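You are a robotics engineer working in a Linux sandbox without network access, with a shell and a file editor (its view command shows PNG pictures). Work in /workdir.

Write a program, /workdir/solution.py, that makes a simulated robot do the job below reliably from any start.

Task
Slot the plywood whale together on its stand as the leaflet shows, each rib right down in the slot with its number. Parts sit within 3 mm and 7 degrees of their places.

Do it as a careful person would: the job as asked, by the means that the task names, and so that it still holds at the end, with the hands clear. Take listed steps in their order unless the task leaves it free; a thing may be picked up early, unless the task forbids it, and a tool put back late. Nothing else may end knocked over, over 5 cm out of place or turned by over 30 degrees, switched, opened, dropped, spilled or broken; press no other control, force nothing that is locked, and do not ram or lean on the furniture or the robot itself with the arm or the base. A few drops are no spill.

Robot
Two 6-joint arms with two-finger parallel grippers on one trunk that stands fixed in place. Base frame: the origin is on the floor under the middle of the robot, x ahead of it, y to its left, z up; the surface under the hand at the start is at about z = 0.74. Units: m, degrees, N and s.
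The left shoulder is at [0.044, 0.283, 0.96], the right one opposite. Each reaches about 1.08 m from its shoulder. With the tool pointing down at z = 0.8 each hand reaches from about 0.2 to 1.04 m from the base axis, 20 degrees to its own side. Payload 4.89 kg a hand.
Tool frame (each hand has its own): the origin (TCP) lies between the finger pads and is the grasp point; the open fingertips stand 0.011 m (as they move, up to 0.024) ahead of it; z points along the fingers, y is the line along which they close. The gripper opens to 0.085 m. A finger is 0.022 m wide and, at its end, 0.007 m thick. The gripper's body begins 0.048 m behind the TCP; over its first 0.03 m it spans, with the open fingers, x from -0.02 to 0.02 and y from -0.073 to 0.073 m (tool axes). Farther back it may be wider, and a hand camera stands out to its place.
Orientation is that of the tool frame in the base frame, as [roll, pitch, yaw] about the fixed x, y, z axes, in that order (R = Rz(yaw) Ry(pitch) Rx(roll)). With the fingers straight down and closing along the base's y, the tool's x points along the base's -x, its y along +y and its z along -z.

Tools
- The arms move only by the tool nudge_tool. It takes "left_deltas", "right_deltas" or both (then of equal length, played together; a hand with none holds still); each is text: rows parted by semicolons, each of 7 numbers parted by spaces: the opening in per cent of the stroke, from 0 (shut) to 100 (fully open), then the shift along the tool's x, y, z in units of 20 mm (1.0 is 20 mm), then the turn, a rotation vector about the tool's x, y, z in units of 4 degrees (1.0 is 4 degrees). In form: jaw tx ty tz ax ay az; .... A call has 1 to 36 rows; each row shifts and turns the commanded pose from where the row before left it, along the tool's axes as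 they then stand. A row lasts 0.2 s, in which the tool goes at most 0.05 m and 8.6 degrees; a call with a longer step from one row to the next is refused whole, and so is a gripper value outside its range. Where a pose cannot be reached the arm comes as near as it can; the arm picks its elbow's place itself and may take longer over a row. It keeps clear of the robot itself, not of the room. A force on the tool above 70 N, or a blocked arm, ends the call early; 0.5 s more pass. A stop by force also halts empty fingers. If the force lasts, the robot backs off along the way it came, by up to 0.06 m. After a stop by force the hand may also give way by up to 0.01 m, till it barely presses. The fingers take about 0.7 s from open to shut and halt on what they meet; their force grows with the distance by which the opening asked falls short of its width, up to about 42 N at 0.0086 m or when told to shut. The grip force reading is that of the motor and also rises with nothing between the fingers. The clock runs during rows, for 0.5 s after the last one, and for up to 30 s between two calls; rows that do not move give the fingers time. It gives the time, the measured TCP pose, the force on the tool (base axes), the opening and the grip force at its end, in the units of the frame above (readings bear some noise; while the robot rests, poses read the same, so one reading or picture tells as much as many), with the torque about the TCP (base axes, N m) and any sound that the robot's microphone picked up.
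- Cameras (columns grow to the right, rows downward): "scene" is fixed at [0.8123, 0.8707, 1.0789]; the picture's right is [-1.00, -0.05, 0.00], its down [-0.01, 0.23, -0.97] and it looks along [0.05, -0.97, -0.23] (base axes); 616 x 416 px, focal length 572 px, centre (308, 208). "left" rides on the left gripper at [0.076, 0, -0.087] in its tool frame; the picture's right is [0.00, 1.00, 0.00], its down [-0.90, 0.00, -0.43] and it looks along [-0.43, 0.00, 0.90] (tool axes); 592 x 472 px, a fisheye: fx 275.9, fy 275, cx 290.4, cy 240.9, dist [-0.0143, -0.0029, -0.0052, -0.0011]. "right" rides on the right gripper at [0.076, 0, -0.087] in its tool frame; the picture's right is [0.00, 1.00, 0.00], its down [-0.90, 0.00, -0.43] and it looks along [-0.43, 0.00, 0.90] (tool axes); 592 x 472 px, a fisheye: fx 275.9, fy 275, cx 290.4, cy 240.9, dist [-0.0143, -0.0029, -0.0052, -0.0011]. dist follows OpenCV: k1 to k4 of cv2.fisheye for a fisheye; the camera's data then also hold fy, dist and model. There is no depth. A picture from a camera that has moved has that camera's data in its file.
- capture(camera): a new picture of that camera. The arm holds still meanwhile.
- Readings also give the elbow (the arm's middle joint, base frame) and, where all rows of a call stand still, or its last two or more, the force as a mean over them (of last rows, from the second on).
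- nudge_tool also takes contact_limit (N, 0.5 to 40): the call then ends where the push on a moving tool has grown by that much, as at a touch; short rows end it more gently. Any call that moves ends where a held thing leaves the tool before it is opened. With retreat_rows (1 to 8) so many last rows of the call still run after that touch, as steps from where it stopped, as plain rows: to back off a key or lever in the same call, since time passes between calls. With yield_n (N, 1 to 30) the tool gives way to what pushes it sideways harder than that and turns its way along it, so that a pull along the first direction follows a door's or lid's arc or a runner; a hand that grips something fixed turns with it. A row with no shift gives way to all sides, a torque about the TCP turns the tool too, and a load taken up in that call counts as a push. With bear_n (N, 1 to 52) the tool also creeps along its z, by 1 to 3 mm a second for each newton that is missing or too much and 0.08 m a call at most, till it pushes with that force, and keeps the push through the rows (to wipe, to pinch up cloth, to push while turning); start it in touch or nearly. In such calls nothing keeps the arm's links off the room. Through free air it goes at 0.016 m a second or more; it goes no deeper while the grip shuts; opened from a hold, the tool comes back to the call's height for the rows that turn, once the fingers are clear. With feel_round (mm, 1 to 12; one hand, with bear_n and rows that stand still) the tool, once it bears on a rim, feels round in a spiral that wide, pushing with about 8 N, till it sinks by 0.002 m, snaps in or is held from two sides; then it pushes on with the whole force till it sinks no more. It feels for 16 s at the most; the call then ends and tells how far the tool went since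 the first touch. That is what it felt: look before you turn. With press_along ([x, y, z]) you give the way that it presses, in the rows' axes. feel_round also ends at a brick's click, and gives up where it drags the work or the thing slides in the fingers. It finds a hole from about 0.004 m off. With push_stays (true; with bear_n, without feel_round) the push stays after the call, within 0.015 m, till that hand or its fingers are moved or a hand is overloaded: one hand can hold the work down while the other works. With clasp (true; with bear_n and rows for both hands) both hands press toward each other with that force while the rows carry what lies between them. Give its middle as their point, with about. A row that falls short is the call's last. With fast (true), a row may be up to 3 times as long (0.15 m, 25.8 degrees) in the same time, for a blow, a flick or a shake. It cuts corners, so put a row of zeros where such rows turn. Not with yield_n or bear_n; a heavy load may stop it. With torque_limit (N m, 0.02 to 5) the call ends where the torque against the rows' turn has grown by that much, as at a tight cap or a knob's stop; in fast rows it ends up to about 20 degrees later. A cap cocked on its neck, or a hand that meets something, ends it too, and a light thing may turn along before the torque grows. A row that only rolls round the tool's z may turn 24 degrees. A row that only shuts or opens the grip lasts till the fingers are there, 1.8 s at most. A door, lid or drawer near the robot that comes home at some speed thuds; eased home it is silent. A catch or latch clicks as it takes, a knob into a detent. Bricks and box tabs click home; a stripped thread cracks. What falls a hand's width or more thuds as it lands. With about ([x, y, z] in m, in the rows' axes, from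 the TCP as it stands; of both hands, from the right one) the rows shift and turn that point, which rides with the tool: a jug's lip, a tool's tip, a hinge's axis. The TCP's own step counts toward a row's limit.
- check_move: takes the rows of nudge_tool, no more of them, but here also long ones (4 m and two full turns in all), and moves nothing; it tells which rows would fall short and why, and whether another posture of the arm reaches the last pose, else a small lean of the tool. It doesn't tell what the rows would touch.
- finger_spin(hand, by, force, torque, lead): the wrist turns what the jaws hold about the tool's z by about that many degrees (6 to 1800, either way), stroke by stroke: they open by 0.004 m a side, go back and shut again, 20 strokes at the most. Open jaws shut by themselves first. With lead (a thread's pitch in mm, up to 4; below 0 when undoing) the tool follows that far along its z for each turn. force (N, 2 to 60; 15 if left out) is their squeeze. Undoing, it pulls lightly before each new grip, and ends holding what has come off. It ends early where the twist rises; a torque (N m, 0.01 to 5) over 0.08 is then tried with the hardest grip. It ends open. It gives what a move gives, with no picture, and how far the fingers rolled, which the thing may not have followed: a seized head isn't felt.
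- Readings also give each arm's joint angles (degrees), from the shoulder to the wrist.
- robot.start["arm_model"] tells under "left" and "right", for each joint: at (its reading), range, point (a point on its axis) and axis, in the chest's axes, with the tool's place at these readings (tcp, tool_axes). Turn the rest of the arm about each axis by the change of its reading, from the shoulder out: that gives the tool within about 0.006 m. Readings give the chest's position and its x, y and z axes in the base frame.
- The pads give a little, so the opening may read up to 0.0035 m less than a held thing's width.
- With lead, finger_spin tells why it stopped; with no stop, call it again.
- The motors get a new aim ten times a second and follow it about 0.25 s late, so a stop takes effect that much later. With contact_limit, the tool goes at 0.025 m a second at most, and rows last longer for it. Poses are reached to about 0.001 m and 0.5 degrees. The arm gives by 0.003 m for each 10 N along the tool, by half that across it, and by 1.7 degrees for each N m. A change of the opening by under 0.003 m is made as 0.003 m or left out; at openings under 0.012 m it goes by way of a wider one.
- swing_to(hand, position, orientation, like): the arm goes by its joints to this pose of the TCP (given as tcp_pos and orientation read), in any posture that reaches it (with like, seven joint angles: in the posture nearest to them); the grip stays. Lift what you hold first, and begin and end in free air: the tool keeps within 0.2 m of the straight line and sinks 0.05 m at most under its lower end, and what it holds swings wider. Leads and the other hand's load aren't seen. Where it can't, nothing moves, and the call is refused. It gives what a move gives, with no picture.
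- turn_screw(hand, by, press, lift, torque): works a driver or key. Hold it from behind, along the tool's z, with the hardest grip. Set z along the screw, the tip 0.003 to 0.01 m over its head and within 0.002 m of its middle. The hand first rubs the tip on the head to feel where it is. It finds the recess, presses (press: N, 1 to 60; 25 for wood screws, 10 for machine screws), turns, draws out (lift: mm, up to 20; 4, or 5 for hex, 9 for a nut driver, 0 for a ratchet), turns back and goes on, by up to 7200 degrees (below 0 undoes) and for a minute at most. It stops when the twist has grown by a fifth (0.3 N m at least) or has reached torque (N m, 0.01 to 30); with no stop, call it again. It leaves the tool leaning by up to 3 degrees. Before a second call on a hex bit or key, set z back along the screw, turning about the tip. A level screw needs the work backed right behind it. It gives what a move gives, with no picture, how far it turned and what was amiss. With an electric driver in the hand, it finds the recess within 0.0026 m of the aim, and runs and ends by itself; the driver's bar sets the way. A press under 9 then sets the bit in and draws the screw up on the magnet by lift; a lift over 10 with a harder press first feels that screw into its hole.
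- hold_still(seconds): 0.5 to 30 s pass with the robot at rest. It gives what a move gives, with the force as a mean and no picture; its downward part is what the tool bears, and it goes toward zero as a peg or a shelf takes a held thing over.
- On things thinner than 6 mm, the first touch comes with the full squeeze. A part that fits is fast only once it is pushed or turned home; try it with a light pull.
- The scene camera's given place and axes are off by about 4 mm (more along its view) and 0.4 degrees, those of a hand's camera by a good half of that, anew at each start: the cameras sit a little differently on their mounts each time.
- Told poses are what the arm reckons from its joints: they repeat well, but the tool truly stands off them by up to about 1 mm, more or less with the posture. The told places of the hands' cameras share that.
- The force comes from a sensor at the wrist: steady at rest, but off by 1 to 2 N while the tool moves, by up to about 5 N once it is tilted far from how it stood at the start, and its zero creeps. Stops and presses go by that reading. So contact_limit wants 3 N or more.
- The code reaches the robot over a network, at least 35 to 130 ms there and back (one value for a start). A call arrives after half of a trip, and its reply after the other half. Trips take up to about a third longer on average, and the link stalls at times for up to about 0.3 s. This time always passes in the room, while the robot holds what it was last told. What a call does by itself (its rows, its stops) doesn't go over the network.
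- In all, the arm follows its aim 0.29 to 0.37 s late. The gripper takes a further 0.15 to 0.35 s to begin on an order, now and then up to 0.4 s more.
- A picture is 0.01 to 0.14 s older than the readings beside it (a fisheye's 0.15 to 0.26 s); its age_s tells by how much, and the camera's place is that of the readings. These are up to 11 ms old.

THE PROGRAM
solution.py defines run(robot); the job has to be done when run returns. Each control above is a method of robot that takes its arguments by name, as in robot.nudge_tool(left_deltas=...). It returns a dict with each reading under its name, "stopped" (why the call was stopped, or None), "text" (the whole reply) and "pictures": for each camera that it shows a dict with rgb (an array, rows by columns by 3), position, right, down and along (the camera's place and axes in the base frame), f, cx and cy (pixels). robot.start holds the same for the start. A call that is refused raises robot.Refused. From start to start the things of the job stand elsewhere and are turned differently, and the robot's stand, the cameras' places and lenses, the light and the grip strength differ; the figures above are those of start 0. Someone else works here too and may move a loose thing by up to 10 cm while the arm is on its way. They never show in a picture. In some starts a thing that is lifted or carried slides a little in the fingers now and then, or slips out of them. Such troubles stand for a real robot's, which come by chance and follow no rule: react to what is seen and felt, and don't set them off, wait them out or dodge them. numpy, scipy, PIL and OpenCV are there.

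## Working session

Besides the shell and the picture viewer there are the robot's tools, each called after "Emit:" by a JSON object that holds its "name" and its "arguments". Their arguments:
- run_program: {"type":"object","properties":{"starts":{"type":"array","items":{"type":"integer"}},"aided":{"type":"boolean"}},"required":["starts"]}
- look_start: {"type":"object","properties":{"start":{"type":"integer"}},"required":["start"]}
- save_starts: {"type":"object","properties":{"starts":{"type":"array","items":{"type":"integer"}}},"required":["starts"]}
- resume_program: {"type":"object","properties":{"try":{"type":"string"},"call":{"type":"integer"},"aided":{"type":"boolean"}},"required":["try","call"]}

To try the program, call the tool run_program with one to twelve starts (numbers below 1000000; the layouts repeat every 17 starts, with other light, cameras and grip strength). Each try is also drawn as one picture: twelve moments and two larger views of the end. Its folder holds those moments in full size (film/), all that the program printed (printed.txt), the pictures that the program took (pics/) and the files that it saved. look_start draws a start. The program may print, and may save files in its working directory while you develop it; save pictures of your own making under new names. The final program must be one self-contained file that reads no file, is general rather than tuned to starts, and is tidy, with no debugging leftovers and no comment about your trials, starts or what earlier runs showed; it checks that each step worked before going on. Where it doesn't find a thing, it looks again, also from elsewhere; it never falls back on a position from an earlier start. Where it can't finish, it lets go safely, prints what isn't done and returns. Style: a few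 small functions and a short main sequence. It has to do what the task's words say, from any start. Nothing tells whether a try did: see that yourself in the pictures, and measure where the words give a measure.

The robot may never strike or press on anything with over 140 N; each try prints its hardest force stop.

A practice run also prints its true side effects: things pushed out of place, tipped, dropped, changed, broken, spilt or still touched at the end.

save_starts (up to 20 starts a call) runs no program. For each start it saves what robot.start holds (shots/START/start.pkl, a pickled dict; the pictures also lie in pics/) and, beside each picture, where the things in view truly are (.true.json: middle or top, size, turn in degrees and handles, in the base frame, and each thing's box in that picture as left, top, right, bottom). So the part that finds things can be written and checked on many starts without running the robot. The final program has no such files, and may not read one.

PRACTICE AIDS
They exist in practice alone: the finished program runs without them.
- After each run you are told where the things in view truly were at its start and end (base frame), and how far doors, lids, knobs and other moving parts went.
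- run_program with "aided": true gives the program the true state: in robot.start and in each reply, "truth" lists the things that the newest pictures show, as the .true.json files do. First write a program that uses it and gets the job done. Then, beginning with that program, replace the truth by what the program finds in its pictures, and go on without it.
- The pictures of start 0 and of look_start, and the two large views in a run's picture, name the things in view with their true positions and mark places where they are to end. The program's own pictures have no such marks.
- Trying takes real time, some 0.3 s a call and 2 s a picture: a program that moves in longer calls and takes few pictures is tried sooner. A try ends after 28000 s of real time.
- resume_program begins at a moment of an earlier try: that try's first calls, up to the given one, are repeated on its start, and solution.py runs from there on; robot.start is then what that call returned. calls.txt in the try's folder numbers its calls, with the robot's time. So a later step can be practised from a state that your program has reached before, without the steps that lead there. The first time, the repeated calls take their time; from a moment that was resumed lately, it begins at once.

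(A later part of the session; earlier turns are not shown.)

```bash
cd /workdir && cat src/a_*.py src/b_*.py
```

```text
"""Slot the plywood whale together on its stand.

Every thing is modelled as a flat outline with a thickness. The hand cameras find the things by colour and
then fit these models to the edges in their pictures. One hand carries a part over its place, both cameras
measure part and place together, and the part is lowered by feel. Poses are 4 x 4 matrices in metres;
outlines and small steps are in millimetres and degrees.
"""
import collections
import contextlib
import copy
import functools
import itertools

import cv2
import numpy as np
from numpy.linalg import inv, norm
from scipy.ndimage import gaussian_filter, gaussian_filter1d, map_coordinates, maximum_filter1d
from scipy.spatial.transform import Rotation

MM = 1e-3
TABLE = 0.74
ON_TABLE, IN_GROOVE = (6, 6, 0.1, 0.01, 0.01, 3), (0.2, 0.3, 3, 0.6, 0.3, 1)
IN_HOLDER, IN_CRADLE = (0.3, 1, 3, 1, 0.3, 1), (2, 0.1, 2, 0.1, 2, 0.1)
IN_HAND, IN_SEAT, ASTRAY = (4, 1, 4, 2, 3, 2), (1, 1, 1, 1, 1, 1), (4, 4, 4, 5, 5, 5)
OF_MOUNT, OF_VIEW = (3, 3, 3, 0.4, 0.4, 0.4), (0.4, 0.4, 0.4, 0.08, 0.08, 0.08)
RANDOM = np.random.default_rng(0)


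class Trouble(Exception):
    """A step did not work out."""


class Missing(Trouble):
    """A thing is not where it was thought to be."""


class Dropped(Missing):
    """A part has left the fingers."""


# ---------------------------------------------------------------- poses

def shift(x=0.0, y=0.0, z=0.0):
    """A pose shifted by millimetres."""
    pose = np.eye(4)
    pose[:3, 3] = x * MM, y * MM, z * MM
    return pose


def turn(x=0.0, y=0.0, z=0.0):
    """A pose turned by a rotation vector in degrees."""
    pose = np.eye(4)
    pose[:3, :3] = cv2.Rodrigues(np.radians([x, y, z], dtype=float))[0]
    return pose


def nudged(poses, steps):
    """One or many poses shifted and turned about their own origins, by steps in the outer axes."""
    poses = poses + np.zeros((*steps.shape[:-1], 4, 4))
    poses[..., :3, :3] = Rotation.from_rotvec(steps[..., 3:], degrees=True).as_matrix() @ poses[..., :3, :3]
    poses[..., :3, 3] += steps[..., :3] * MM
    return poses


def about(point, pose):
    """The same turn about another point."""
    return shift(*point / MM) @ pose @ shift(*-point / MM)


def offset(start, goal):
    """The step from one pose to another, in the axes of the first."""
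    pose = inv(start) @ goal
    return np.r_[pose[:3, 3] / MM, Rotation.from_matrix(pose[:3, :3]).as_rotvec(degrees=True)]


def near(pose, other, distance, angle):
    step = offset(pose, other)
    return norm(step[:3]) < distance and norm(step[3:]) < angle


def apply(pose, points):
    return points @ pose[:3, :3].T + pose[:3, 3]


def apply_each(poses, points):
    return points @ poses[:, :3, :3].swapaxes(1, 2) + poses[:, None, :3, 3]


def unit(vectors):
    return vectors / (norm(vectors, axis=-1, keepdims=True) + 1e-12)


def heading(direction):
    return np.degrees(np.arctan2(direction[1], direction[0]))


# ---------------------------------------------------------------- shapes

class Plate:
    """An outline in the x-y plane, with holes, drawn out to both sides along z."""

    CELL, RIM = 0.25 * MM, 40 * MM

    def __init__(self, outline, thick=6.0, holes=(), creases=False, spacing=2.0):
        loops = [np.array(loop, float) * MM for loop in (outline, *holes)]
        self.half = thick * MM / 2
        self.low, self.high = np.r_[loops[0].min(0), -self.half], np.r_[loops[0].max(0), self.half]
        self.centre, self.radius = (self.low + self.high) / 2, norm(self.high - self.low) / 2
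        self.corner = self.low[:2] - self.RIM
        mask = np.zeros(((self.high - self.low + 2 * self.RIM)[1::-1] / self.CELL).astype(int), np.uint8)
        cv2.fillPoly(mask, [np.int32((loop - self.corner) / self.CELL * 16) for loop in loops], 1, shift=4)
        self.field = (cv2.distanceTransform(1 - mask, cv2.DIST_L2, 5)
                      - cv2.distanceTransform(mask, cv2.DIST_L2, 5)) * self.CELL
        self.balance = np.r_[np.argwhere(mask).mean(0)[::-1] * self.CELL + self.corner, 0]
        rows = list(self.edges(loops[0], 1, creases, spacing * MM))
        rows += [row for loop in loops[1:] for row in self.edges(loop, -1, True, MM)]
        self.points, self.along, self.face_a, self.face_b, self.crease = map(np.array, zip(*rows))

    def edges(self, loop, sense, creases, spacing):
        """Edge points: place, direction, the two faces' normals, and if the edge shows between those faces."""
        z = np.array([0, 0, 1.0])
        loop = np.c_[loop, np.zeros(len(loop))]
        sides = np.roll(loop, -1, 0) - loop
        outward = np.cross(unit(sides), z) * sense * np.sign(np.cross(loop, sides)[:, 2].sum())

        def shares(length):
            count = int(np.ceil(length / spacing))
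            return (np.arange(count) + 0.5) / count

        for k, (corner, side) in enumerate(zip(loop, sides)):
            for share, face in itertools.product(shares(norm(side)), (z, -z)):
                yield corner + share * side + face * self.half, unit(side), face, outward[k], creases
            if outward[k - 1] @ side < 0:
                sharp = creases and outward[k - 1] @ outward[k] < 0.5
                for share in shares(2 * self.half):
                    yield corner + z * self.half * (2 * share - 1), z, outward[k - 1], outward[k], sharp

    def showing(self, sight, up, rows=slice(None)):
        """Which edge points stand out along these lines of sight: the silhouette, creases, and an upturned face."""
        a, b = (sight * self.face_a[rows]).sum(-1), (sight * self.face_b[rows]).sum(-1)
        marked = self.crease[rows] | (up[..., 2:] * self.face_a[rows, 2] > 0.8)
        return (a * b < 0) | (marked & (a > 0) & (b > 0))

    def flat_distance(self, points):
        """How far points lie outside the outline; below zero inside it."""
        cells = ((points[..., :2] - self.corner) / self.CELL + 0.5).astype(int)
        rows, columns = self.field.shape
        return self.field[cells[..., 1].clip(0, rows - 1), cells[..., 0].clip(0, columns - 1)]

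    def distance(self, points):
        flat, deep = self.flat_distance(points), abs(points[..., 2]) - self.half
        return np.where((flat > 0) & (deep > 0), np.hypot(flat, deep), np.maximum(flat, deep))

    def hit(self, eye, rays):
        """How far each ray goes till it enters the plate; infinite if it misses."""
        ends = (np.array([self.low, self.high])[:, None] - eye) / (rays + 1e-12)
        enter, leave = np.maximum(ends.min(0).max(1), 30 * MM), ends.max(0).min(1)
        depth = np.full(len(rays), np.inf)
        through = np.flatnonzero(leave > enter)
        if len(through):
            steps = enter[through, None] + (leave - enter)[through, None] * np.linspace(0.001, 0.999, 32)
            inside = self.flat_distance(eye + steps[..., None] * rays[through, None]) < 0
            depth[through] = np.where(inside, steps, np.inf).min(1)
        return depth


def gap(shapes, others):
    """The least distance in mm, up to 40, between two lists of (plate, pose)."""
    least = Plate.RIM
    for (a, pose_a), (b, pose_b) in itertools.product(shapes, others):
        if norm(apply(pose_a, a.centre) - apply(pose_b, b.centre)) - a.radius - b.radius < least:
            relative = inv(pose_a) @ pose_b
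            least = min(least, a.distance(apply(relative, b.points)).min(),
                        b.distance(apply(inv(relative), a.points)).min())
    return least / MM


def clearance(shapes, others):
    """The same, with the table top counted among the others."""
    return min(gap(shapes, others), *((apply(pose, plate.points)[:, 2].min() - TABLE) / MM for plate, pose in shapes))


class Thing:
    """Something that rides on its base, as a rib does on a rack, a hand or the spine.

    Its play tells how far it may be off its local pose, along and about the axes of the base. Its rest is
    how it lies on the table, its seat is where it belongs in the whale, and its home is where it was laid out.
    """

    def __init__(self, name, plate=None, base=None, local=None, colour="ply lit", rest=shift(z=3)):
        self.name, self.plate, self.base, self.local, self.play = name, plate, base, local, ON_TABLE
        self.colour, self.rest, self.seat, self.home = colour, rest, None, None
        self.last_seen, self.searched, self.tried, self.troubles = None, [], [], []

    @property
    def known(self):
        return self.local is not None and (self.base is None or self.base.known)

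    @property
    def pose(self):
        return self.base.pose @ self.local if self.base else self.local

    @property
    def shape(self):
        return self.plate, self.pose

    @property
    def middle(self):
        return apply(self.pose, self.plate.centre)

    def rides_on(self, other):
        return self is other or bool(self.base and self.base.rides_on(other))

    def put(self, base, local, play):
        self.base, self.local, self.play = base, local, play

    def forget(self):
        if self.known:
            self.last_seen, self.searched = self.middle, []
        self.local = None


# ---------------------------------------------------------------- the kit's outlines

def mirrored(half):
    return [*half, *[(-x, y) for x, y in half[::-1] if x]]


def box(left, right, bottom, top):
    return [(left, bottom), (right, bottom), (right, top), (left, top)]


def slot(x, end, first, second):
    """A slot for 6 mm ply with a chamfered mouth, whose lips lie at the heights first and second."""
    way = np.sign(first - end)
    neck = way * min(way * first, way * second) - way * 4.8
    return [(x + way * dx, y) for dx, y in
            ((5.1, first), (3.15, neck), (3.15, end), (-3.15, end), (-3.15, neck), (-5.1, second))]


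def rib_outline(width, height):
    """The origin is the end of the slot."""
    angles = np.radians(np.arange(-90, 91, 6))
    xs = width / 2 * np.cos(angles).clip(1e-9) ** 0.84
    ys = height * (0.535 * np.sign(angles) * abs(np.sin(angles)) ** 0.84 - 0.035)
    bottom = -height / 2
    return mirrored([(3.15, 0), (3.15, bottom + 4.5), (5.2, bottom), (max(np.interp(bottom, ys, xs), 5.5), bottom),
                     *[(x, y) for x, y in zip(xs[:-1], ys) if y > bottom + 0.3 and x > 6], (0, -bottom)])


def stand_outline():
    angles = np.radians(np.arange(0, 91, 15))
    corner = np.c_[115 + 20 * np.cos(angles), 32 + 20 * np.sin(angles)]
    return np.r_[corner, corner[::-1] * [-1, 1], -corner, corner[::-1] * [1, -1]]


def grooved(half_width, grooves):
    """The section of a rack; the origin is on the floor of the grooves."""
    cuts = [(x + dx, y) for x in grooves[::-1] for dx, y in ((3.3, 14), (3.3, 0), (-3.3, 0), (-3.3, 14))]
    return [(-half_width, -6), (half_width, -6), (half_width, 14), *cuts, (-half_width, 14)]


RIB_SIZES = [(96, 94), (89, 90), (81.5, 85), (74, 78), (67, 71), (60, 64), (53, 58), (46, 51), (39, 44), (32, 37)]
# The spine's slots from the head on, the spout's first: place, end, and the heights of the two lips.
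SLOTS = [(-131.5, 44.0, 64.0, 61.0), (-103.6, 18.0, 63.5, 64.7), (-77.5, 16.4, 59.2, 60.8), (-51.5, 13.6, 54.1, 56.0),
         (-25.5, 10.6, 48.1, 50.4), (0.5, 8.2, 42.1, 44.4), (26.5, 6.9, 37.6, 39.1), (52.5, 7.2, 34.7, 35.6),
         (78.5, 9.8, 34.3, 34.6), (104.5, 14.4, 35.7, 35.3), (130.5, 20.8, 38.9, 37.9)]
POST_AT, NOTCH_HEIGHT, TENON_AT = 91, 58, (186.5, 68.6)
SPINE = [(-168.4, 19.4), (-167.1, 4.8), (-163.1, -7.6), (-154.1, -18.8), (-144.9, -24.6), (-130.4, -27.6),
         *slot(-POST_AT, 0, -27.6, -27.6), (-20.6, -27.5), (19, -25.3), (48.5, -21.3), (68.9, -16.8),
         *slot(POST_AT, 0, -11.9, -9), (117.4, -1.5), (138.2, 7), (156.6, 15.6), (175.6, 27.4), (188.1, 39.2),
         (197.6, 52.6), (201, 66.3), (201, 68.6), (195.5, 68.6), (195.5, 78.8), (193.5, 82.8), (179.5, 82.8),
         (177.5, 78.8), (177.5, 68.6), (171.5, 68.6), (167.9, 60.1), (162.8, 53.4), (154.5, 47.4), (144.5, 42.5),
         *[point for cut in SLOTS[::-1] for point in slot(*cut)], (-146.1, 56.9), (-155.8, 49.7), (-163.4, 39.6),
         (-166.8, 29)]
POST = mirrored([(12, -15), (12, 0), (23, 0), (23, 5), (16, 21), (14, 66), (12, 70), (5, 70), (3.15, 65), (3.15, 57)])
SPOUT = mirrored([(3.15, 0), (3.15, -8.3), (5.3, -12.9), (11.8, -12.9), (11, 13), (11.4, 19.7), (12.4, 24.1),
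                  (14.9, 26.5), (19, 27.6), (21.4, 27.1), (24.3, 24.3), (25.8, 24.2), (27.9, 27.8), (27.9, 33.1),
                  (25, 38.4), (21.1, 41.5), (18.5, 41.7), (12.3, 39.9), (10, 40.1), (7, 47), (0, 53)])
FLUKE = mirrored([(0, -21), (10, -19.8), (20, -15.7), (30, -10), (40, -1), (48, 10), (53, 20), (56, 37), (45, 32),
                  (34, 29), (20, 28), (12, 26.3), (0, 20.5)])
CRADLE = mirrored([(33, 0), (33, 14), (24, 14), (24, 4.5)])
GROOVES = (-75, 0, 75)


# ---------------------------------------------------------------- fitting outlines to pictures

WIDE, FINE = (8, 6, 4, 3, 2, 2), (4, 3, 2, 2)


class View(Thing):
    """A fisheye picture, with the pose of its camera and the shapes of the hands at that moment."""

    def __init__(self, picture, tool, camera, hands):
        super().__init__("view", None, Thing("tool", local=tool), camera.local)
        self.picture, self.camera, self.hands = picture, camera, hands
        self.rgb = picture["rgb"].astype(np.float32)
        self.centre, self.focal = np.array([picture["cx"], picture["cy"]]), np.array([picture["f"], picture["fy"]])

    def project(self, points):
        own = apply(inv(self.pose), points)
        across = np.hypot(own[..., 0], own[..., 1]) + 1e-12
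        angle = np.minimum(np.arctan2(across, own[..., 2]), 1.35)
        scale = angle * np.polyval([*self.picture["dist"][::-1], 1], angle ** 2) / across
        return own[..., :2] * scale[..., None] * self.focal + self.centre

    def shows(self, pixels):
        inside = (pixels > 5) & (pixels < np.array(self.rgb.shape[1::-1]) - 6)
        return inside.all(-1) & (norm(pixels - self.centre, axis=-1) < 278)


def sample(image, pixels):
    """An image's values at pixel places; zero outside it."""
    flat = pixels.reshape(-1, 2).astype(np.float32)
    padded = np.resize(flat, (len(flat) // 1024 + 1, 1024, 2))
    values = cv2.remap(image, padded, None, cv2.INTER_LINEAR).reshape(-1, *image.shape[2:])
    return values[:len(flat)].reshape(*pixels.shape[:-1], *image.shape[2:])


def hidden(eye, points, shapes, slack):
    """Which points lie more than slack behind any of the shapes."""
    rays, reach = unit(points - eye), norm(points - eye, axis=1)
    covered = np.zeros(len(points), bool)
    for plate, pose in shapes:
        covered |= plate.hit(apply(inv(pose), eye), rays @ pose[:3, :3]) < reach - slack
    return covered


def seen_edges(view, thing, scene):
    """The thing's edge points that show: places, pixels, normals in the picture, and pixels per metre along those."""
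    plate, pose, eye = thing.plate, thing.pose, view.pose[:3, 3]
    sight = unit(apply(inv(pose), eye) - plate.points)
    chosen = plate.showing(sight, pose[2, :3]) & (abs((sight * plate.along).sum(1)) < 0.95)
    points, along = apply(pose, plate.points[chosen]), plate.along[chosen] @ pose[:3, :3].T
    across = unit(np.cross(along, points - eye))
    across *= np.sign((across @ pose[:3, :3] * (plate.face_a + plate.face_b)[chosen]).sum(1))[:, None]
    pixels = view.project(points)
    others = view.hands + [other.shape for other in scene if other is not thing]
    margin = across * norm(points - eye, axis=1)[:, None] * 0.008
    good = view.shows(pixels) & ~hidden(eye, points + 0.5 * MM * across, [thing.shape] + others, 1.5 * MM)
    for side in (margin, -margin):
        good[good] = ~hidden(eye, (points + side)[good], others, 5 * MM)
    points, pixels, along, across = points[good], pixels[good], along[good], across[good]
    normals = unit(view.project(points + along * 1e-5) - pixels)[:, ::-1] * [1, -1]
    slopes = ((view.project(points[:, None] + np.eye(3) * 1e-5) - pixels[:, None]) * normals[:, None]).sum(2) / 1e-5
    outward = np.sign((slopes * across).sum(1))[:, None]
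    return points, pixels, normals * outward, slopes * outward


def edge_offsets(view, pixels, normals, span):
    """For each edge point the likeliest edge within span: its offset in pixels and a weight for its strength."""
    steps = np.arange(-span - 2, span + 2.1, 0.5)
    tangents = normals[:, ::-1] * [1, -1]
    spots = (pixels[:, None, None] + steps[:, None, None] * normals[:, None, None]
             + np.array([-1.5, 0, 1.5])[:, None] * tangents[:, None, None])
    strength = norm(gaussian_filter1d(sample(view.rgb, spots).mean(2), 1.6, axis=1, order=1), axis=2)
    before, here, after, steps = strength[:, 3:-5], strength[:, 4:-4], strength[:, 5:-3], steps[4:-4]
    score = here * ((here >= before) & (here > after)) * np.exp(-2 * (steps / span) ** 2)
    at = np.arange(len(score)), score.argmax(1)
    fine = 0.25 * (before[at] - after[at]) / np.minimum(before[at] - 2 * here[at] + after[at], -1e-6)
    return steps[at[1]] + fine.clip(-0.25, 0.25), (score[at] > 0) * here[at] ** 2 / (here[at] ** 2 + 4)


def levers(node, points, slopes):
    """Pixels by which edge points move for each mm and degree that the node is nudged."""
    axes = node.base.pose[:3, :3] if node.base else np.eye(3)
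    return np.c_[slopes @ axes * MM, np.radians(np.cross(points - node.pose[:3, 3], slopes) @ axes)]


def fit(views, things, scene, freedoms, spans=WIDE):
    """Nudge groups of things and views, each within its spread, till the things' edges match the pictures."""
    stiffness = np.diag(1 / np.square([spread for _, spread in freedoms]).ravel())
    total = np.zeros(len(stiffness))
    for span in spans if views and things else ():
        rows, misses, weights = [], [], []
        for view, thing in itertools.product(views, things):
            points, pixels, normals, slopes = seen_edges(view, thing, scene)
            miss, weight = edge_offsets(view, pixels, normals, span)
            row = np.zeros((len(points), len(freedoms), 6))
            for k, (nodes, _) in enumerate(freedoms):
                for node in nodes:
                    if node is view or thing.rides_on(node):
                        row[:, k] += levers(node, points, -slopes if node is view else slopes)
            rows.append(row.reshape(-1, len(total)))
            misses.append(miss)
            weights.append(weight)
        rows, misses, weights = map(np.concatenate, (rows, misses, weights))
        step = np.zeros(len(total))
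        for _ in range(6):
            trust = 0.5 * weights / (1 + (4 * (misses - rows @ step) / span) ** 2) ** 2
            step = np.linalg.solve(rows.T * trust @ rows + stiffness, rows.T * trust @ misses - stiffness @ total)
        total += step
        for (nodes, _), share in zip(freedoms, step.reshape(-1, 6)):
            for node in nodes:
                node.local = nudged(node.local, share)


def match(views, thing, scene):
    """The share of the thing's visible edge points that lie on an edge in the pictures."""
    hits = []
    for view in views:
        _, pixels, normals, _ = seen_edges(view, thing, scene)
        miss, weight = edge_offsets(view, pixels, normals, 3)
        hits.extend(weight * (abs(miss) < 1))
    return np.sum(hits) / max(len(hits), 25)


def sketch(views, plate, poses):
    """A quick measure, for each of many poses, of how well the plate's outline lies on edges in the pictures."""
    few, total = slice(None, None, len(plate.points) // 150 | 1), 0
    for view in views:
        sight = unit((inv(poses) @ view.pose[:, 3])[:, None, :3] - plate.points[few])
        outline = plate.showing(sight, poses[:, 2, :3], few)
        across = unit(np.cross(plate.along[few], sight)) * 1.2 * MM
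        a, b = (sample(view.rgb, view.project(apply_each(poses, plate.points[few] + way * across))) for way in (1, -1))
        total += (outline * (1 - 20 / (norm(a - b, axis=2) + 20))).sum(1) / outline.sum(1)
    return total / len(views)


def climb(score, poses, count, spreads):
    """Improve the best of many poses by random steps of these spreads. Gives them back, the best first."""
    poses = poses[np.argsort(-score(poses))[:count]]
    best = score(poses)
    for spread in spreads:
        trials = nudged(poses, RANDOM.normal(size=(len(poses), 6)) * spread)
        scores = score(trials)
        better = scores > best
        poses[better], best[better] = trials[better], scores[better]
    return poses[np.argsort(-best)]


def distinct(poses, count):
    kept = []
    for pose in poses:
        if len(kept) < count and not any(near(pose, other, 3, 5) for other in kept):
            kept.append(pose)
    return kept
```

```bash
cd /workdir && ls src; wc src/*; cat src/e_*.py
```

```text
a_geom.py
b_vision.py
c_arm.py
d_bench.py
e_find.py
f_grip.py
g_job.py
  283  1714 12757 src/a_geom.py
  154  1001  7900 src/b_vision.py
  138   901  7122 src/c_arm.py
  166  1263 10140 src/d_bench.py
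  242  1715 13343 src/e_find.py
  151  1193  8277 src/f_grip.py
  507  2901 22599 src/g_job.py
 1641 10688 82138 total


# ---------------------------------------------------------------- finding things by colour

# Log colours against the table top's: brightness, red over green, blue over green.
COLOURS = {"table": (0, 0, 0), "walnut": (-0.32, 0.05, 0.1), "grey": (-0.5, -0.16, 0.26),
           "ply": (0.2, -0.1, 0.05), "lit": (0.5, -0.16, 0.13), "blue": (-0.2, -0.6, 0.6),
           "pale": (0.45, -0.2, 0.31), "black": (-1.4, -0.25, 0.4)}
COLOUR_SPREAD = (0.22, 0.035, 0.06)
FAIR, SURE, GOOD = 0.55, 0.64, 0.72
OVERVIEWS = [[(0.77, 0.3, 0, 50, 370), (0.97, 0.25, -5, 55, 360), (0.86, 0, -30, 50, 380)],
             [(0.8, 0.35, -25, 42, 340), (0.95, 0.3, 0, 75, 380), (0.85, 0.15, 20, 45, 360), (0.7, 0.55, 20, 70, 380)]]
CLOSE_UPS = [(0, 0, -80, 45, 250), (0, 0, 0, 75, 250), (0, 0, 30, 40, 250)]
RACK_VIEWS = [(0, 0, -15, 48, 310)]
CELL = 5 * MM
GRID = np.mgrid[0.4:1.35:CELL, -0.8:0.8:CELL, 0:1].reshape(3, 190, 320).transpose(1, 2, 0)


@functools.lru_cache(24)
def colour_shares(view):
    """For each colour, a picture of how likely each pixel has it, in per cent."""
    red, green, blue = np.log(cv2.GaussianBlur(view.rgb, (0, 0), 0.8) + 8).transpose(2, 0, 1)
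    tints = np.dstack([green, red - green, blue - green])
    pixels = view.project(GRID[40:130:2, 70:250:2] + [0, 0, TABLE])
    top = np.r_[sample(tints, pixels[view.shows(pixels)]), tints[60:300:30, 150:450:30].reshape(-1, 3)]
    warmth = top[:, 1] - top[:, 2]
    tints -= np.median(top[warmth >= np.percentile(warmth, 40)], axis=0)
    misfit = np.array([np.square((tints - tint) / COLOUR_SPREAD).sum(2) for tint in COLOURS.values()], np.float32)
    odds = np.exp((misfit.min(0) - misfit) / 2)
    return dict(zip(COLOURS, np.uint8(100 * odds / odds.sum(0) + 0.5)))


def evidence(views, colour, points, ignored=()):
    """In what share of the pictures the points have this colour. Black fingers and ignored things have no vote."""
    votes, voters = np.zeros(points.shape[:-1]), 0.3
    for view in views:
        shares, free = colour_shares(view), np.full(view.rgb.shape[:2], 0.01, np.float32)
        for thing in ignored:
            outline = np.int32(view.project(apply(thing.pose, thing.plate.points)).round())
            cv2.polylines(cv2.fillPoly(free, [outline], 0), [outline], True, 0, 3)
        pixels = view.project(points)
        shown = view.shows(pixels)
        votes += shown * sample(free * sum(shares[name] for name in colour.split()), pixels)
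        voters += shown * sample(free * (100 - shares["black"]), pixels)
    return np.float32(votes / voters)


@functools.lru_cache(None)
def probes(plate):
    """Points in the plate's middle plane, with weights: above zero inside it, below zero just outside."""
    step = max(plate.radius / 14, 3 * MM)
    axes = [np.arange(low - 3 * step, high + 3 * step, step) for low, high in zip(plate.low, plate.high)]
    thin = np.argmin(plate.high - plate.low)
    axes[thin] = plate.centre[[thin]]
    points = np.array(list(itertools.product(*axes)))
    depth = plate.distance(points) / step
    inside, outside = depth < 0, (depth > 0.6) & (depth < 2.5)
    return points[inside | outside], (inside / inside.sum() - outside / outside.sum())[inside | outside]


def likely_places(views, thing, rest, yaws, area):
    """Scores and poses, the best first, at which the thing's colour shows in its shape if it lies as in rest."""
    points, weights = probes(thing.plate)
    points, (rows, columns, _) = apply(rest, points), GRID.shape
    levels = np.round(points[:, 2], 2)
    maps = {level: np.pad(evidence(views, thing.colour, GRID + [0, 0, points[levels == level, 2].mean()]), 80)
            for level in set(levels)}
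    scores = np.zeros((len(yaws), rows, columns), np.float32)
    for score, yaw in zip(scores, yaws):
        cells = np.round(apply(turn(z=yaw), points) / CELL).astype(int) + 80
        for level, weight, (i, j, _) in zip(levels, weights.tolist(), cells):
            score += weight * maps[level][i:i + rows, j:j + columns]
    scores *= area
    while True:
        k, i, j = np.unravel_index(scores.argmax(), scores.shape)
        yield scores[k, i, j], shift(*GRID[i, j] / MM) @ turn(z=yaws[k]) @ rest
        scores[abs(np.subtract(yaws, yaws[k])) < 15, max(i - 10, 0):i + 11, max(j - 10, 0):j + 11] = 0


def try_places(bench, views, thing, cue, places, spans, least=FAIR):
    """Fit the thing from each (base, local pose, play) on, and keep the one at which the cue matches best."""
    best, found = least, (thing.base, thing.local, thing.play)
    for place in places:
        thing.put(*place)
        trial = [copy.copy(view) for view in views]
        fit(trial, [cue], bench.scene, [([thing], thing.play)] + [([view], bench.slack) for view in trial], spans)
        quality = match(trial, cue, bench.scene)
        if quality > best:
            best, found = quality, (thing.base, thing.local, thing.play)
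            if best > GOOD:
                break
    thing.put(*found)
    return best > least


def cue_for(bench, thing):
    """What the thing is known by: the holder and the cradle by the part that they hold."""
    held = [part for part in (bench.spine, bench.fluke) if part.base is thing and part.local is not None]
    return held[0] if held else thing


def find_on_table(bench, views, thing, yaws):
    cue = cue_for(bench, thing)
    carried = cue.local if cue is not thing else np.eye(4)
    area = GRID[..., 0] > 0.6
    for other in bench.scene:
        if other is not thing and other.name == thing.name:
            area &= norm(GRID[..., :2] - other.middle[:2], axis=2) > 0.15
    places = likely_places(views, cue, shift(z=TABLE / MM) @ thing.rest @ carried, yaws, area)
    poses = [pose @ inv(carried) for score, pose in itertools.islice(places, 10) if score > 0.15]
    poses += [shift(*aside) @ pose for pose in poses[:2] for aside in ((6, 0), (-6, 0), (0, 6), (0, -6))]
    return try_places(bench, views, thing, cue, [(None, pose, ON_TABLE) for pose in poses], (12, 8, 6, 4, 3, 2))


def groove_places(bench, fronts, part):
    """Places in the free stretches of the racks' grooves, the likeliest first by pictures of the racks' fronts."""
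    points, weights = probes(part.plate)
    shown = points[:, 1] - part.plate.low[1] > 16 * MM
    weights = np.where(weights > 0, 1 / (weights[shown] > 0).sum(), -1 / (weights[shown] < 0).sum())[shown]
    options = []
    for (rack, views), x in itertools.product(fronts.items(), GROOVES):
        places = np.array([shift(x, -part.plate.low[1] / MM, z) @ turn(y=-90) for z in range(-90, 91, 2)])
        colour = evidence(views, part.colour, apply_each(rack.pose @ places, points[shown])) @ weights
        scores = sketch(views, part.plate, rack.pose @ places) + 0.3 * colour
        others = [(other.plate, other.local) for other in bench.scene if other.base is rack]
        options += [(scores[k], rack, places[k]) for k in np.flatnonzero(scores == maximum_filter1d(scores, 5))
                    if gap([(part.plate, places[k])], others) > 0]
    return [(rack, place, IN_GROOVE) for _, rack, place in sorted(options, key=lambda option: -option[0])]


def find_in_racks(bench, views, parts):
    """Search the racks for the parts. The plain matches come first, lest a rib be taken for the next in size."""
    fronts = {rack: look_round(bench, rack.middle, RACK_VIEWS) for rack in bench.racks if rack.known}
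    fronts = {rack: pictures for rack, pictures in fronts.items() if pictures}
    views += itertools.chain(*fronts.values())
    for least, part in itertools.product((GOOD, SURE), sorted(parts, key=lambda part: -part.plate.radius)):
        if not part.known:
            try_places(bench, views, part, part, groove_places(bench, fronts, part)[:12], (5, 4, 3, 2), least)


def stray_colour(bench, views, part, points):
    """How much the part's colour shows at the points, on none of the things whose place is known."""
    return evidence(views, part.colour, points, [thing for thing in bench.scene if thing.colour == part.colour])


def find_near(bench, views, part, spot):
    """Search the space round a spot for the part, however it may lie or lean."""
    reach = int(2 * part.plate.radius / CELL) + 4
    corner = np.r_[spot[:2] - reach * CELL, TABLE]
    cells = corner + np.mgrid[:2 * reach, :2 * reach, :36].transpose(1, 2, 3, 0) * CELL
    cloud = stray_colour(bench, views, part, cells)
    points, weights = probes(part.plate)
    odds = (cloud ** 6 * np.exp(-(norm(cells - spot, axis=-1) / part.plate.radius) ** 2)).ravel() + 1e-12

    def filling(poses):
        return 3 * weights[::3] @ map_coordinates(cloud, ((apply_each(poses, points[::3]) - corner) / CELL).T, order=1)

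    angles = RANDOM.uniform(-180, 180, (12000, 3))
    angles[::2, 1] = RANDOM.choice([0, 180], 6000)
    seeds = np.tile(np.eye(4), (12000, 1, 1))
    seeds[:, :3, :3] = Rotation.from_euler("zxz", angles, degrees=True).as_matrix()
    seeds[:, :3, 3] = RANDOM.choice(cells.reshape(-1, 3), 12000, p=odds / odds.sum())
    seeds[:, :3, 3] -= seeds[:, :3, :3] @ part.plate.balance
    stride = np.repeat([1, np.degrees(MM / part.plate.radius) * 1.5], 3)
    rough = climb(filling, seeds, 400, np.outer(np.geomspace(10, 1, 150), stride))
    fine = climb(lambda poses: sketch(views, part.plate, poses) + 0.3 * filling(poses), rough, 120,
                 np.outer(np.geomspace(3, 0.4, 90), stride))
    return try_places(bench, views, part, part, [(None, pose, ASTRAY) for pose in distinct(fine, 6)], FINE, SURE)


def find_astray(bench, views, part):
    """Look closely at the spots on the bench where the part's colour shows, from its last place outward."""
    cells = GRID[20:140, :, None] + np.outer(TABLE + np.arange(3, 150, 10) * MM, [0, 0, 1])
    odds = gaussian_filter(stray_colour(bench, views, part, cells) ** 2, (1.5, 1.5, 0.5))
    start = bench.stand.middle if part.last_seen is None else part.last_seen
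    odds /= 1 + (norm((cells - start)[..., :2], axis=-1) / 0.3) ** 2
    for _ in range(3):
        visits = sum(norm((cells - spot)[..., :2], axis=-1) < 0.1 for spot in part.searched)
        spot = cells[np.unravel_index((odds / 20.0 ** visits).argmax(), odds.shape)]
        close = look_round(bench, spot, CLOSE_UPS)
        if len(close) > 1 and find_near(bench, close, part, spot):
            return
        part.searched.append(spot)


def find_slipped(bench, views, part, slip):
    """Tell if the pictures show the part better at another pose, about as far off as slip, and take that one."""
    seeds = nudged(part.local, RANDOM.normal(size=(3000, 6)) * slip)
    poses = climb(lambda poses: sketch(views, part.plate, part.base.pose @ poses), seeds, 40,
                  np.outer(np.geomspace(0.2, 0.03, 40), slip))
    others = [thing.shape for thing in bench.scene if thing is not part]
    places = [(part.base, pose, part.play) for pose in distinct(poses, 3)
              if not near(pose, part.local, 1.5, 2) and gap([(part.plate, part.base.pose @ pose)], others) > -1.5]
    return try_places(bench, views, part, part, places, FINE, match(views, part, bench.scene) + 0.12)


def stays(bench, views, thing):
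    """Tell if the thing is still where it was, and forget its place if not."""
    cue = cue_for(bench, thing)
    if not (thing.known and try_places(bench, views, thing, cue, [(thing.base, thing.local, thing.play)], WIDE)):
        thing.forget()
    return thing.known


def look_round(bench, centre, spots):
    """Pictures of each (x, y, azimuth, elevation, distance) from the centre and of its mirror image, if to be had."""
    views = []
    for side in sorted(bench.arms, key=lambda arm: abs(arm.pose[1, 3])):
        arm, sign = side if centre[1] * side.sign > -0.15 else side.other, side.sign
        bench.park(arm.other)
        for x, y, azimuth, elevation, distance in spots:
            with contextlib.suppress(Trouble):
                views.append(bench.view_of(arm, np.add(centre, [x, y * sign, 0]), azimuth * sign, elevation, distance))
    return views


def survey(bench):
    """Find everything that is not in a hand, looking again from elsewhere while something is missing."""
    views = []
    for spots in OVERVIEWS:
        views += look_round(bench, (0, 0, TABLE + 0.02), spots)
        laden = [thing for thing in (bench.holder, bench.cradle) if cue_for(bench, thing) is not thing]
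        for thing in (*laden, bench.stand):
            if not stays(bench, views, thing):
                find_on_table(bench, views, thing, range(-180, 0 if thing is bench.stand else 180, 6))
        if not bench.stand.known:
            continue
        views += look_round(bench, bench.stand.middle, CLOSE_UPS)
        bench.calibrate(views)
        for rack in [rack for rack in bench.racks if not stays(bench, views, rack)]:
            find_on_table(bench, views, rack, range(-90, 90, 6))
        missing = [part for part in bench.parts if part.base not in bench.arms and not stays(bench, views, part)]
        if missing:
            find_in_racks(bench, views, missing)
        for part in missing:
            if not part.known and (part.last_seen is not None or spots is OVERVIEWS[-1]):
                find_astray(bench, views, part)
        if all(part.known for part in bench.parts):
            break
    if not bench.stand.known:
        raise Trouble("the stand is nowhere to be seen")
    bench.calibrate(views)
```

```bash
cd /workdir && cat src/f_*.py; cat res.py; cat t30.py
```

```text
# ---------------------------------------------------------------- choosing a grip

FLIP = turn(y=180)
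LIFT, WIDER = 24, 22
FROM_ABOVE, FROM_ELSEWHERE = range(-60, 61, 10), range(70, 291, 10)
PAD = np.array(list(itertools.product(range(-10, 11, 2), [0], range(-13, 24, 2)))) * MM

# hold and take are the tool's poses on the part: once it is lifted, and as the fingers begin to close.
Grip = collections.namedtuple("Grip", "arm hold take width")


@functools.lru_cache(None)
def face_grips(plate, tilts, depths=(11, 14, 17, 20, 24, 28, 34)):
    """Ways to hold a plate by its faces, so many degrees off its top: merit, hold, width, and the contact's middle."""
    rim, grips = plate.points * [1, 1, 0] / MM, []
    for tilt in tilts:
        slant = turn(z=tilt) @ turn(x=90)
        across, _, deep = (rim @ slant[:3, :3]).T
        for aside in np.arange(across.min() - 3, across.max() + 3, 2 + plate.radius // 0.04):
            first = deep[abs(across - aside) < 11].min()
            for depth in depths:
                hold = slant @ shift(aside, 0, first + depth - 24)
                spots = apply(hold, PAD)
                spots = spots[plate.flat_distance(spots) < 0]
                if len(spots) > 18:
                    lever = abs(spots[:, 0].mean() - plate.balance[0]) / min(plate.radius, 60 * MM)
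                    grips.append((2 * np.log(len(spots)) - min(abs(tilt), 70) / 25 - 4 * lever, hold, 6, spots.mean(0)))
    return grips


@functools.lru_cache(None)
def deep_grips(plate):
    """The grips from above, with more merit the further the plate could slide down and still be held."""
    slid = np.outer(np.arange(36), [0, MM, 0])[:, None]
    depths = np.arange(34.5, 10, -1 if plate.radius < 40 * MM else -3.5)
    return [(merit + np.mean((plate.flat_distance(apply(hold, PAD) + slid) < 0).sum(1) > 6) * 12, hold, *rest)
            for merit, hold, *rest in face_grips(plate, FROM_ABOVE, tuple(depths))]


def edge_grip(plate, line, tilt):
    """The same for a grip on a plate's edges, or None if the plate would slip out.

    The lowest corners of the fingers close along the y axis of the pose named line.
    """
    tips = line @ turn(y=tilt) @ DOWN @ shift(11 * np.sign(tilt))
    points = apply(inv(tips), plate.points) / MM
    covered = (abs(points[:, 0]) < 11) & (points[:, 2] < 0.1)
    if not covered.any():
        return None
    (across, span, _), facing = points[covered].T, plate.face_b[covered] @ tips[:3, 1]
    a, b, width = span < span.min() + 0.8, span > span.max() - 0.8, np.ptp(span)
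    overlap = min(across[a].max() - across[b].min(), across[b].max() - across[a].min())
    square = min(-facing[a].min(), facing[b].max())
    if overlap < 0 or square < 0.88 or not 12 < width < STROKE - 4:
        return None
    lever = abs(apply(inv(line), plate.balance)[0]) / plate.radius
    merit = min(overlap, 6) / 1.5 + 20 * square - 10 - 5 * lever - abs(tilt) / 25 - max(width - 70, 0) / 8
    merit -= 3 * line[0, 1] ** 2  # fingers on both flanks leave the other hand little room
    return merit, tips @ shift(0, span.min() + width / 2, -tip_ahead(width)), width, np.zeros(3)


@functools.lru_cache(None)
def edge_grips(plate):
    """Ways to take a lying plate by its edges, with the fingertips as low as its underside."""
    grips = []
    for yaw, face in itertools.product(range(0, 180, 6), (np.eye(4), FLIP)):
        across = plate.points @ (face @ turn(z=yaw))[:3, 0] / MM
        for aside in np.arange(round(across.min() / 3), across.max() / 3) * 3:
            line = face @ turn(z=yaw) @ shift(aside, 0, -3)
            grips += [grip for tilt in range(-45, 46, 15) if (grip := edge_grip(plate, line, tilt))]
    return grips


def firm_grips(bench, part):
    """The grips in which the part can be pushed home: for the fluke, square between its leading edge and its notch."""
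    if part is not bench.fluke:
        return deep_grips(part.plate)
    return [(depth / 3, *edge_grip(part.plate, face @ shift(z=-depth), 0)[1:])
            for depth in (3, 5, 7.5) for face in (np.eye(4), FLIP)]


def other_grips(bench, part):
    """The grips that serve to lift the part. The fluke's middle is left free for the firm grip."""
    faces = face_grips(part.plate, FROM_ABOVE) + face_grips(part.plate, FROM_ELSEWHERE)
    faces = [grip for grip in faces if part is not bench.fluke or abs(grip[3][0]) > 30 * MM]
    return faces + edge_grips(part.plate)


def ends(bench, part):
    """The poses in which the part is right: all but the spine are the same from either face."""
    return [part.seat.pose] if part is bench.spine else [part.seat.pose, part.seat.pose @ FLIP]


def entry_height(bench, part):
    """How many mm over its seat the part first comes clear of what it is slotted into."""
    under = [thing.shape for thing in bench.supports(part)]
    return next(mm for mm in range(8, 150) if gap([(part.plate, shift(z=mm) @ part.seat.pose)], under) > 1) - 1


def reachable_grips(bench, part, grips, goals):
    """Grips with which a free arm can take the part and bring it to one of the goals, the best first, with the goal.

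    To reach further the hand may lean; an upright part then swings between the fingers as it leaves its groove.
    """
    merits, holds, widths, contacts = map(np.array, zip(*grips))
    in_groove = part.base in (*bench.racks, bench.holder) and widths.max() < 10
    leans = [0, 3, -3, 6, -6, 9, -9, 12, -12, 15, -15] if in_groove else [0]
    takes = np.array([turn(x=lean) @ holds for lean in leans])
    takes[..., :3, 3] += [contacts - apply(turn(x=lean), contacts) for lean in leans]
    free, options = [arm for arm in bench.arms if not bench.load(arm)], []
    for arm, roll, goal in itertools.product(free, (np.eye(4), turn(z=180)), goals):
        taken, brought = part.pose @ takes @ roll, goal @ holds @ roll
        spare = np.minimum(arm.spare_reach(shift(z=LIFT / 2) @ taken), arm.spare_reach(brought))
        across = max(0, -arm.sign * part.pose[1, 3])
        value = merits - np.abs(leans)[:, None] / 6 + np.sqrt(spare.clip(0, 30)) / 2 - 15 * across
        value += np.minimum(brought[:, 1, 1] - (-0.6 if part is bench.spine else 0.4), 0) * 4
        value[(spare < 3) | (taken[..., 2, 2] > -0.45) | (brought[:, 2, 2] > -0.45)] = -np.inf
        options += [(value[k, n], Grip(arm, holds[n] @ roll, takes[k, n] @ roll, widths[n]), goal)
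                    for n, k in enumerate(value.argmax(0)) if value[k, n] > -np.inf]
    return [(grip, goal) for _, grip, goal in sorted(options, key=lambda option: -option[0])]


def clear_at(arm, pose, width, others, least=1.8):
    """If the arm can come to this pose along its fingers, and keep this far from the other shapes."""
    return all(clearance(arm.shapes(pose @ shift(z=-mm), width), others) > least for mm in (0, 20, 45))


def choose_grip(bench, part, final=True):
    """The best grip that serves to seat the part, or if not final, merely to lift it. None if there is none.

    A grip that has failed twice is passed over.
    """
    others = [thing.shape for thing in bench.scene if thing is not part]
    giver = hand_shapes(part.base.pose, part.base.width) if part.base in bench.arms else []
    entry = entry_height(bench, part)
    hover, nearly_down = shift(z=entry + 10), shift(z=0 if part is bench.fluke else 0.28 * entry)
    grips = firm_grips(bench, part) if final else other_grips(bench, part)
    goals = [hover @ end for end in ends(bench, part)] if final else [part.pose]
    for grip, goal in reachable_grips(bench, part, grips, goals):
        # Fingers that take a lying part by its edges may touch what it lies on.
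        arm, taken = grip.arm, part.pose @ grip.take @ shift(z=-3 if grip.width > 10 else 0)
        openings = min(grip.width + WIDER, STROKE), grip.width
        if (sum(near(part.pose @ grip.take, pose, 8, 20) for pose in part.tried) < 2
                and all(clear_at(arm, taken, width, others + giver) for width in openings)
                and arm.spare_reach(np.array(between(arm.berth, taken))).min() > -100
                and clear_at(arm, shift(z=LIFT) @ taken, grip.width, others, 5)
                and (not final or clear_at(arm, nearly_down @ inv(hover) @ goal @ grip.hold, grip.width + 7, others))):
            return grip
    return None
import sys; sys.path.insert(0,'/workdir')
import dev,whale as W
from dev import *
def at(robot,run,call):
    dev.logged();r=Proxy(robot);b=W.Bench(r);L=pickle.load(open(sorted(glob.glob('/workdir/runs/%s*'%run))[-1]+'/log.pkl','rb'))
    resume_state(b,run,max(i for i,l in enumerate(L) if l['call']<=call));return b
def finish(b,parts,look=False):
    try:
        for p in parts: W.fit_in(b,p)
        if look: W.inspect(b)
    except Trouble as e: print('Stopped',e)
    print('clock',b.left.robot.clock,'calls',b.left.robot.n)
import sys,glob,json,re,os
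d=sys.argv[1];t0,t1=map(float,sys.argv[2:4])
calls=[l.split() for l in open(d+'/calls.txt')]
pics=sorted(glob.glob(d+'/pics/*.json'))
k=0
names=[os.path.basename(p) for p in pics]
caps=[c for c in calls if c[3]=='capture']
own=[p for p in pics if not os.path.basename(p).startswith('000')]
print(len(caps),len(own),names[:6])
m={c[0]:p for c,p in zip(caps,own)}
for c in calls:
    if t0<=float(c[1])<=t1:
        x=''
        if c[0] in m:
            j=json.load(open(m[c[0]]));x=os.path.basename(m[c[0]])+' '+str([round(v,3) for v in j['position']])
        print(*c,x)
```

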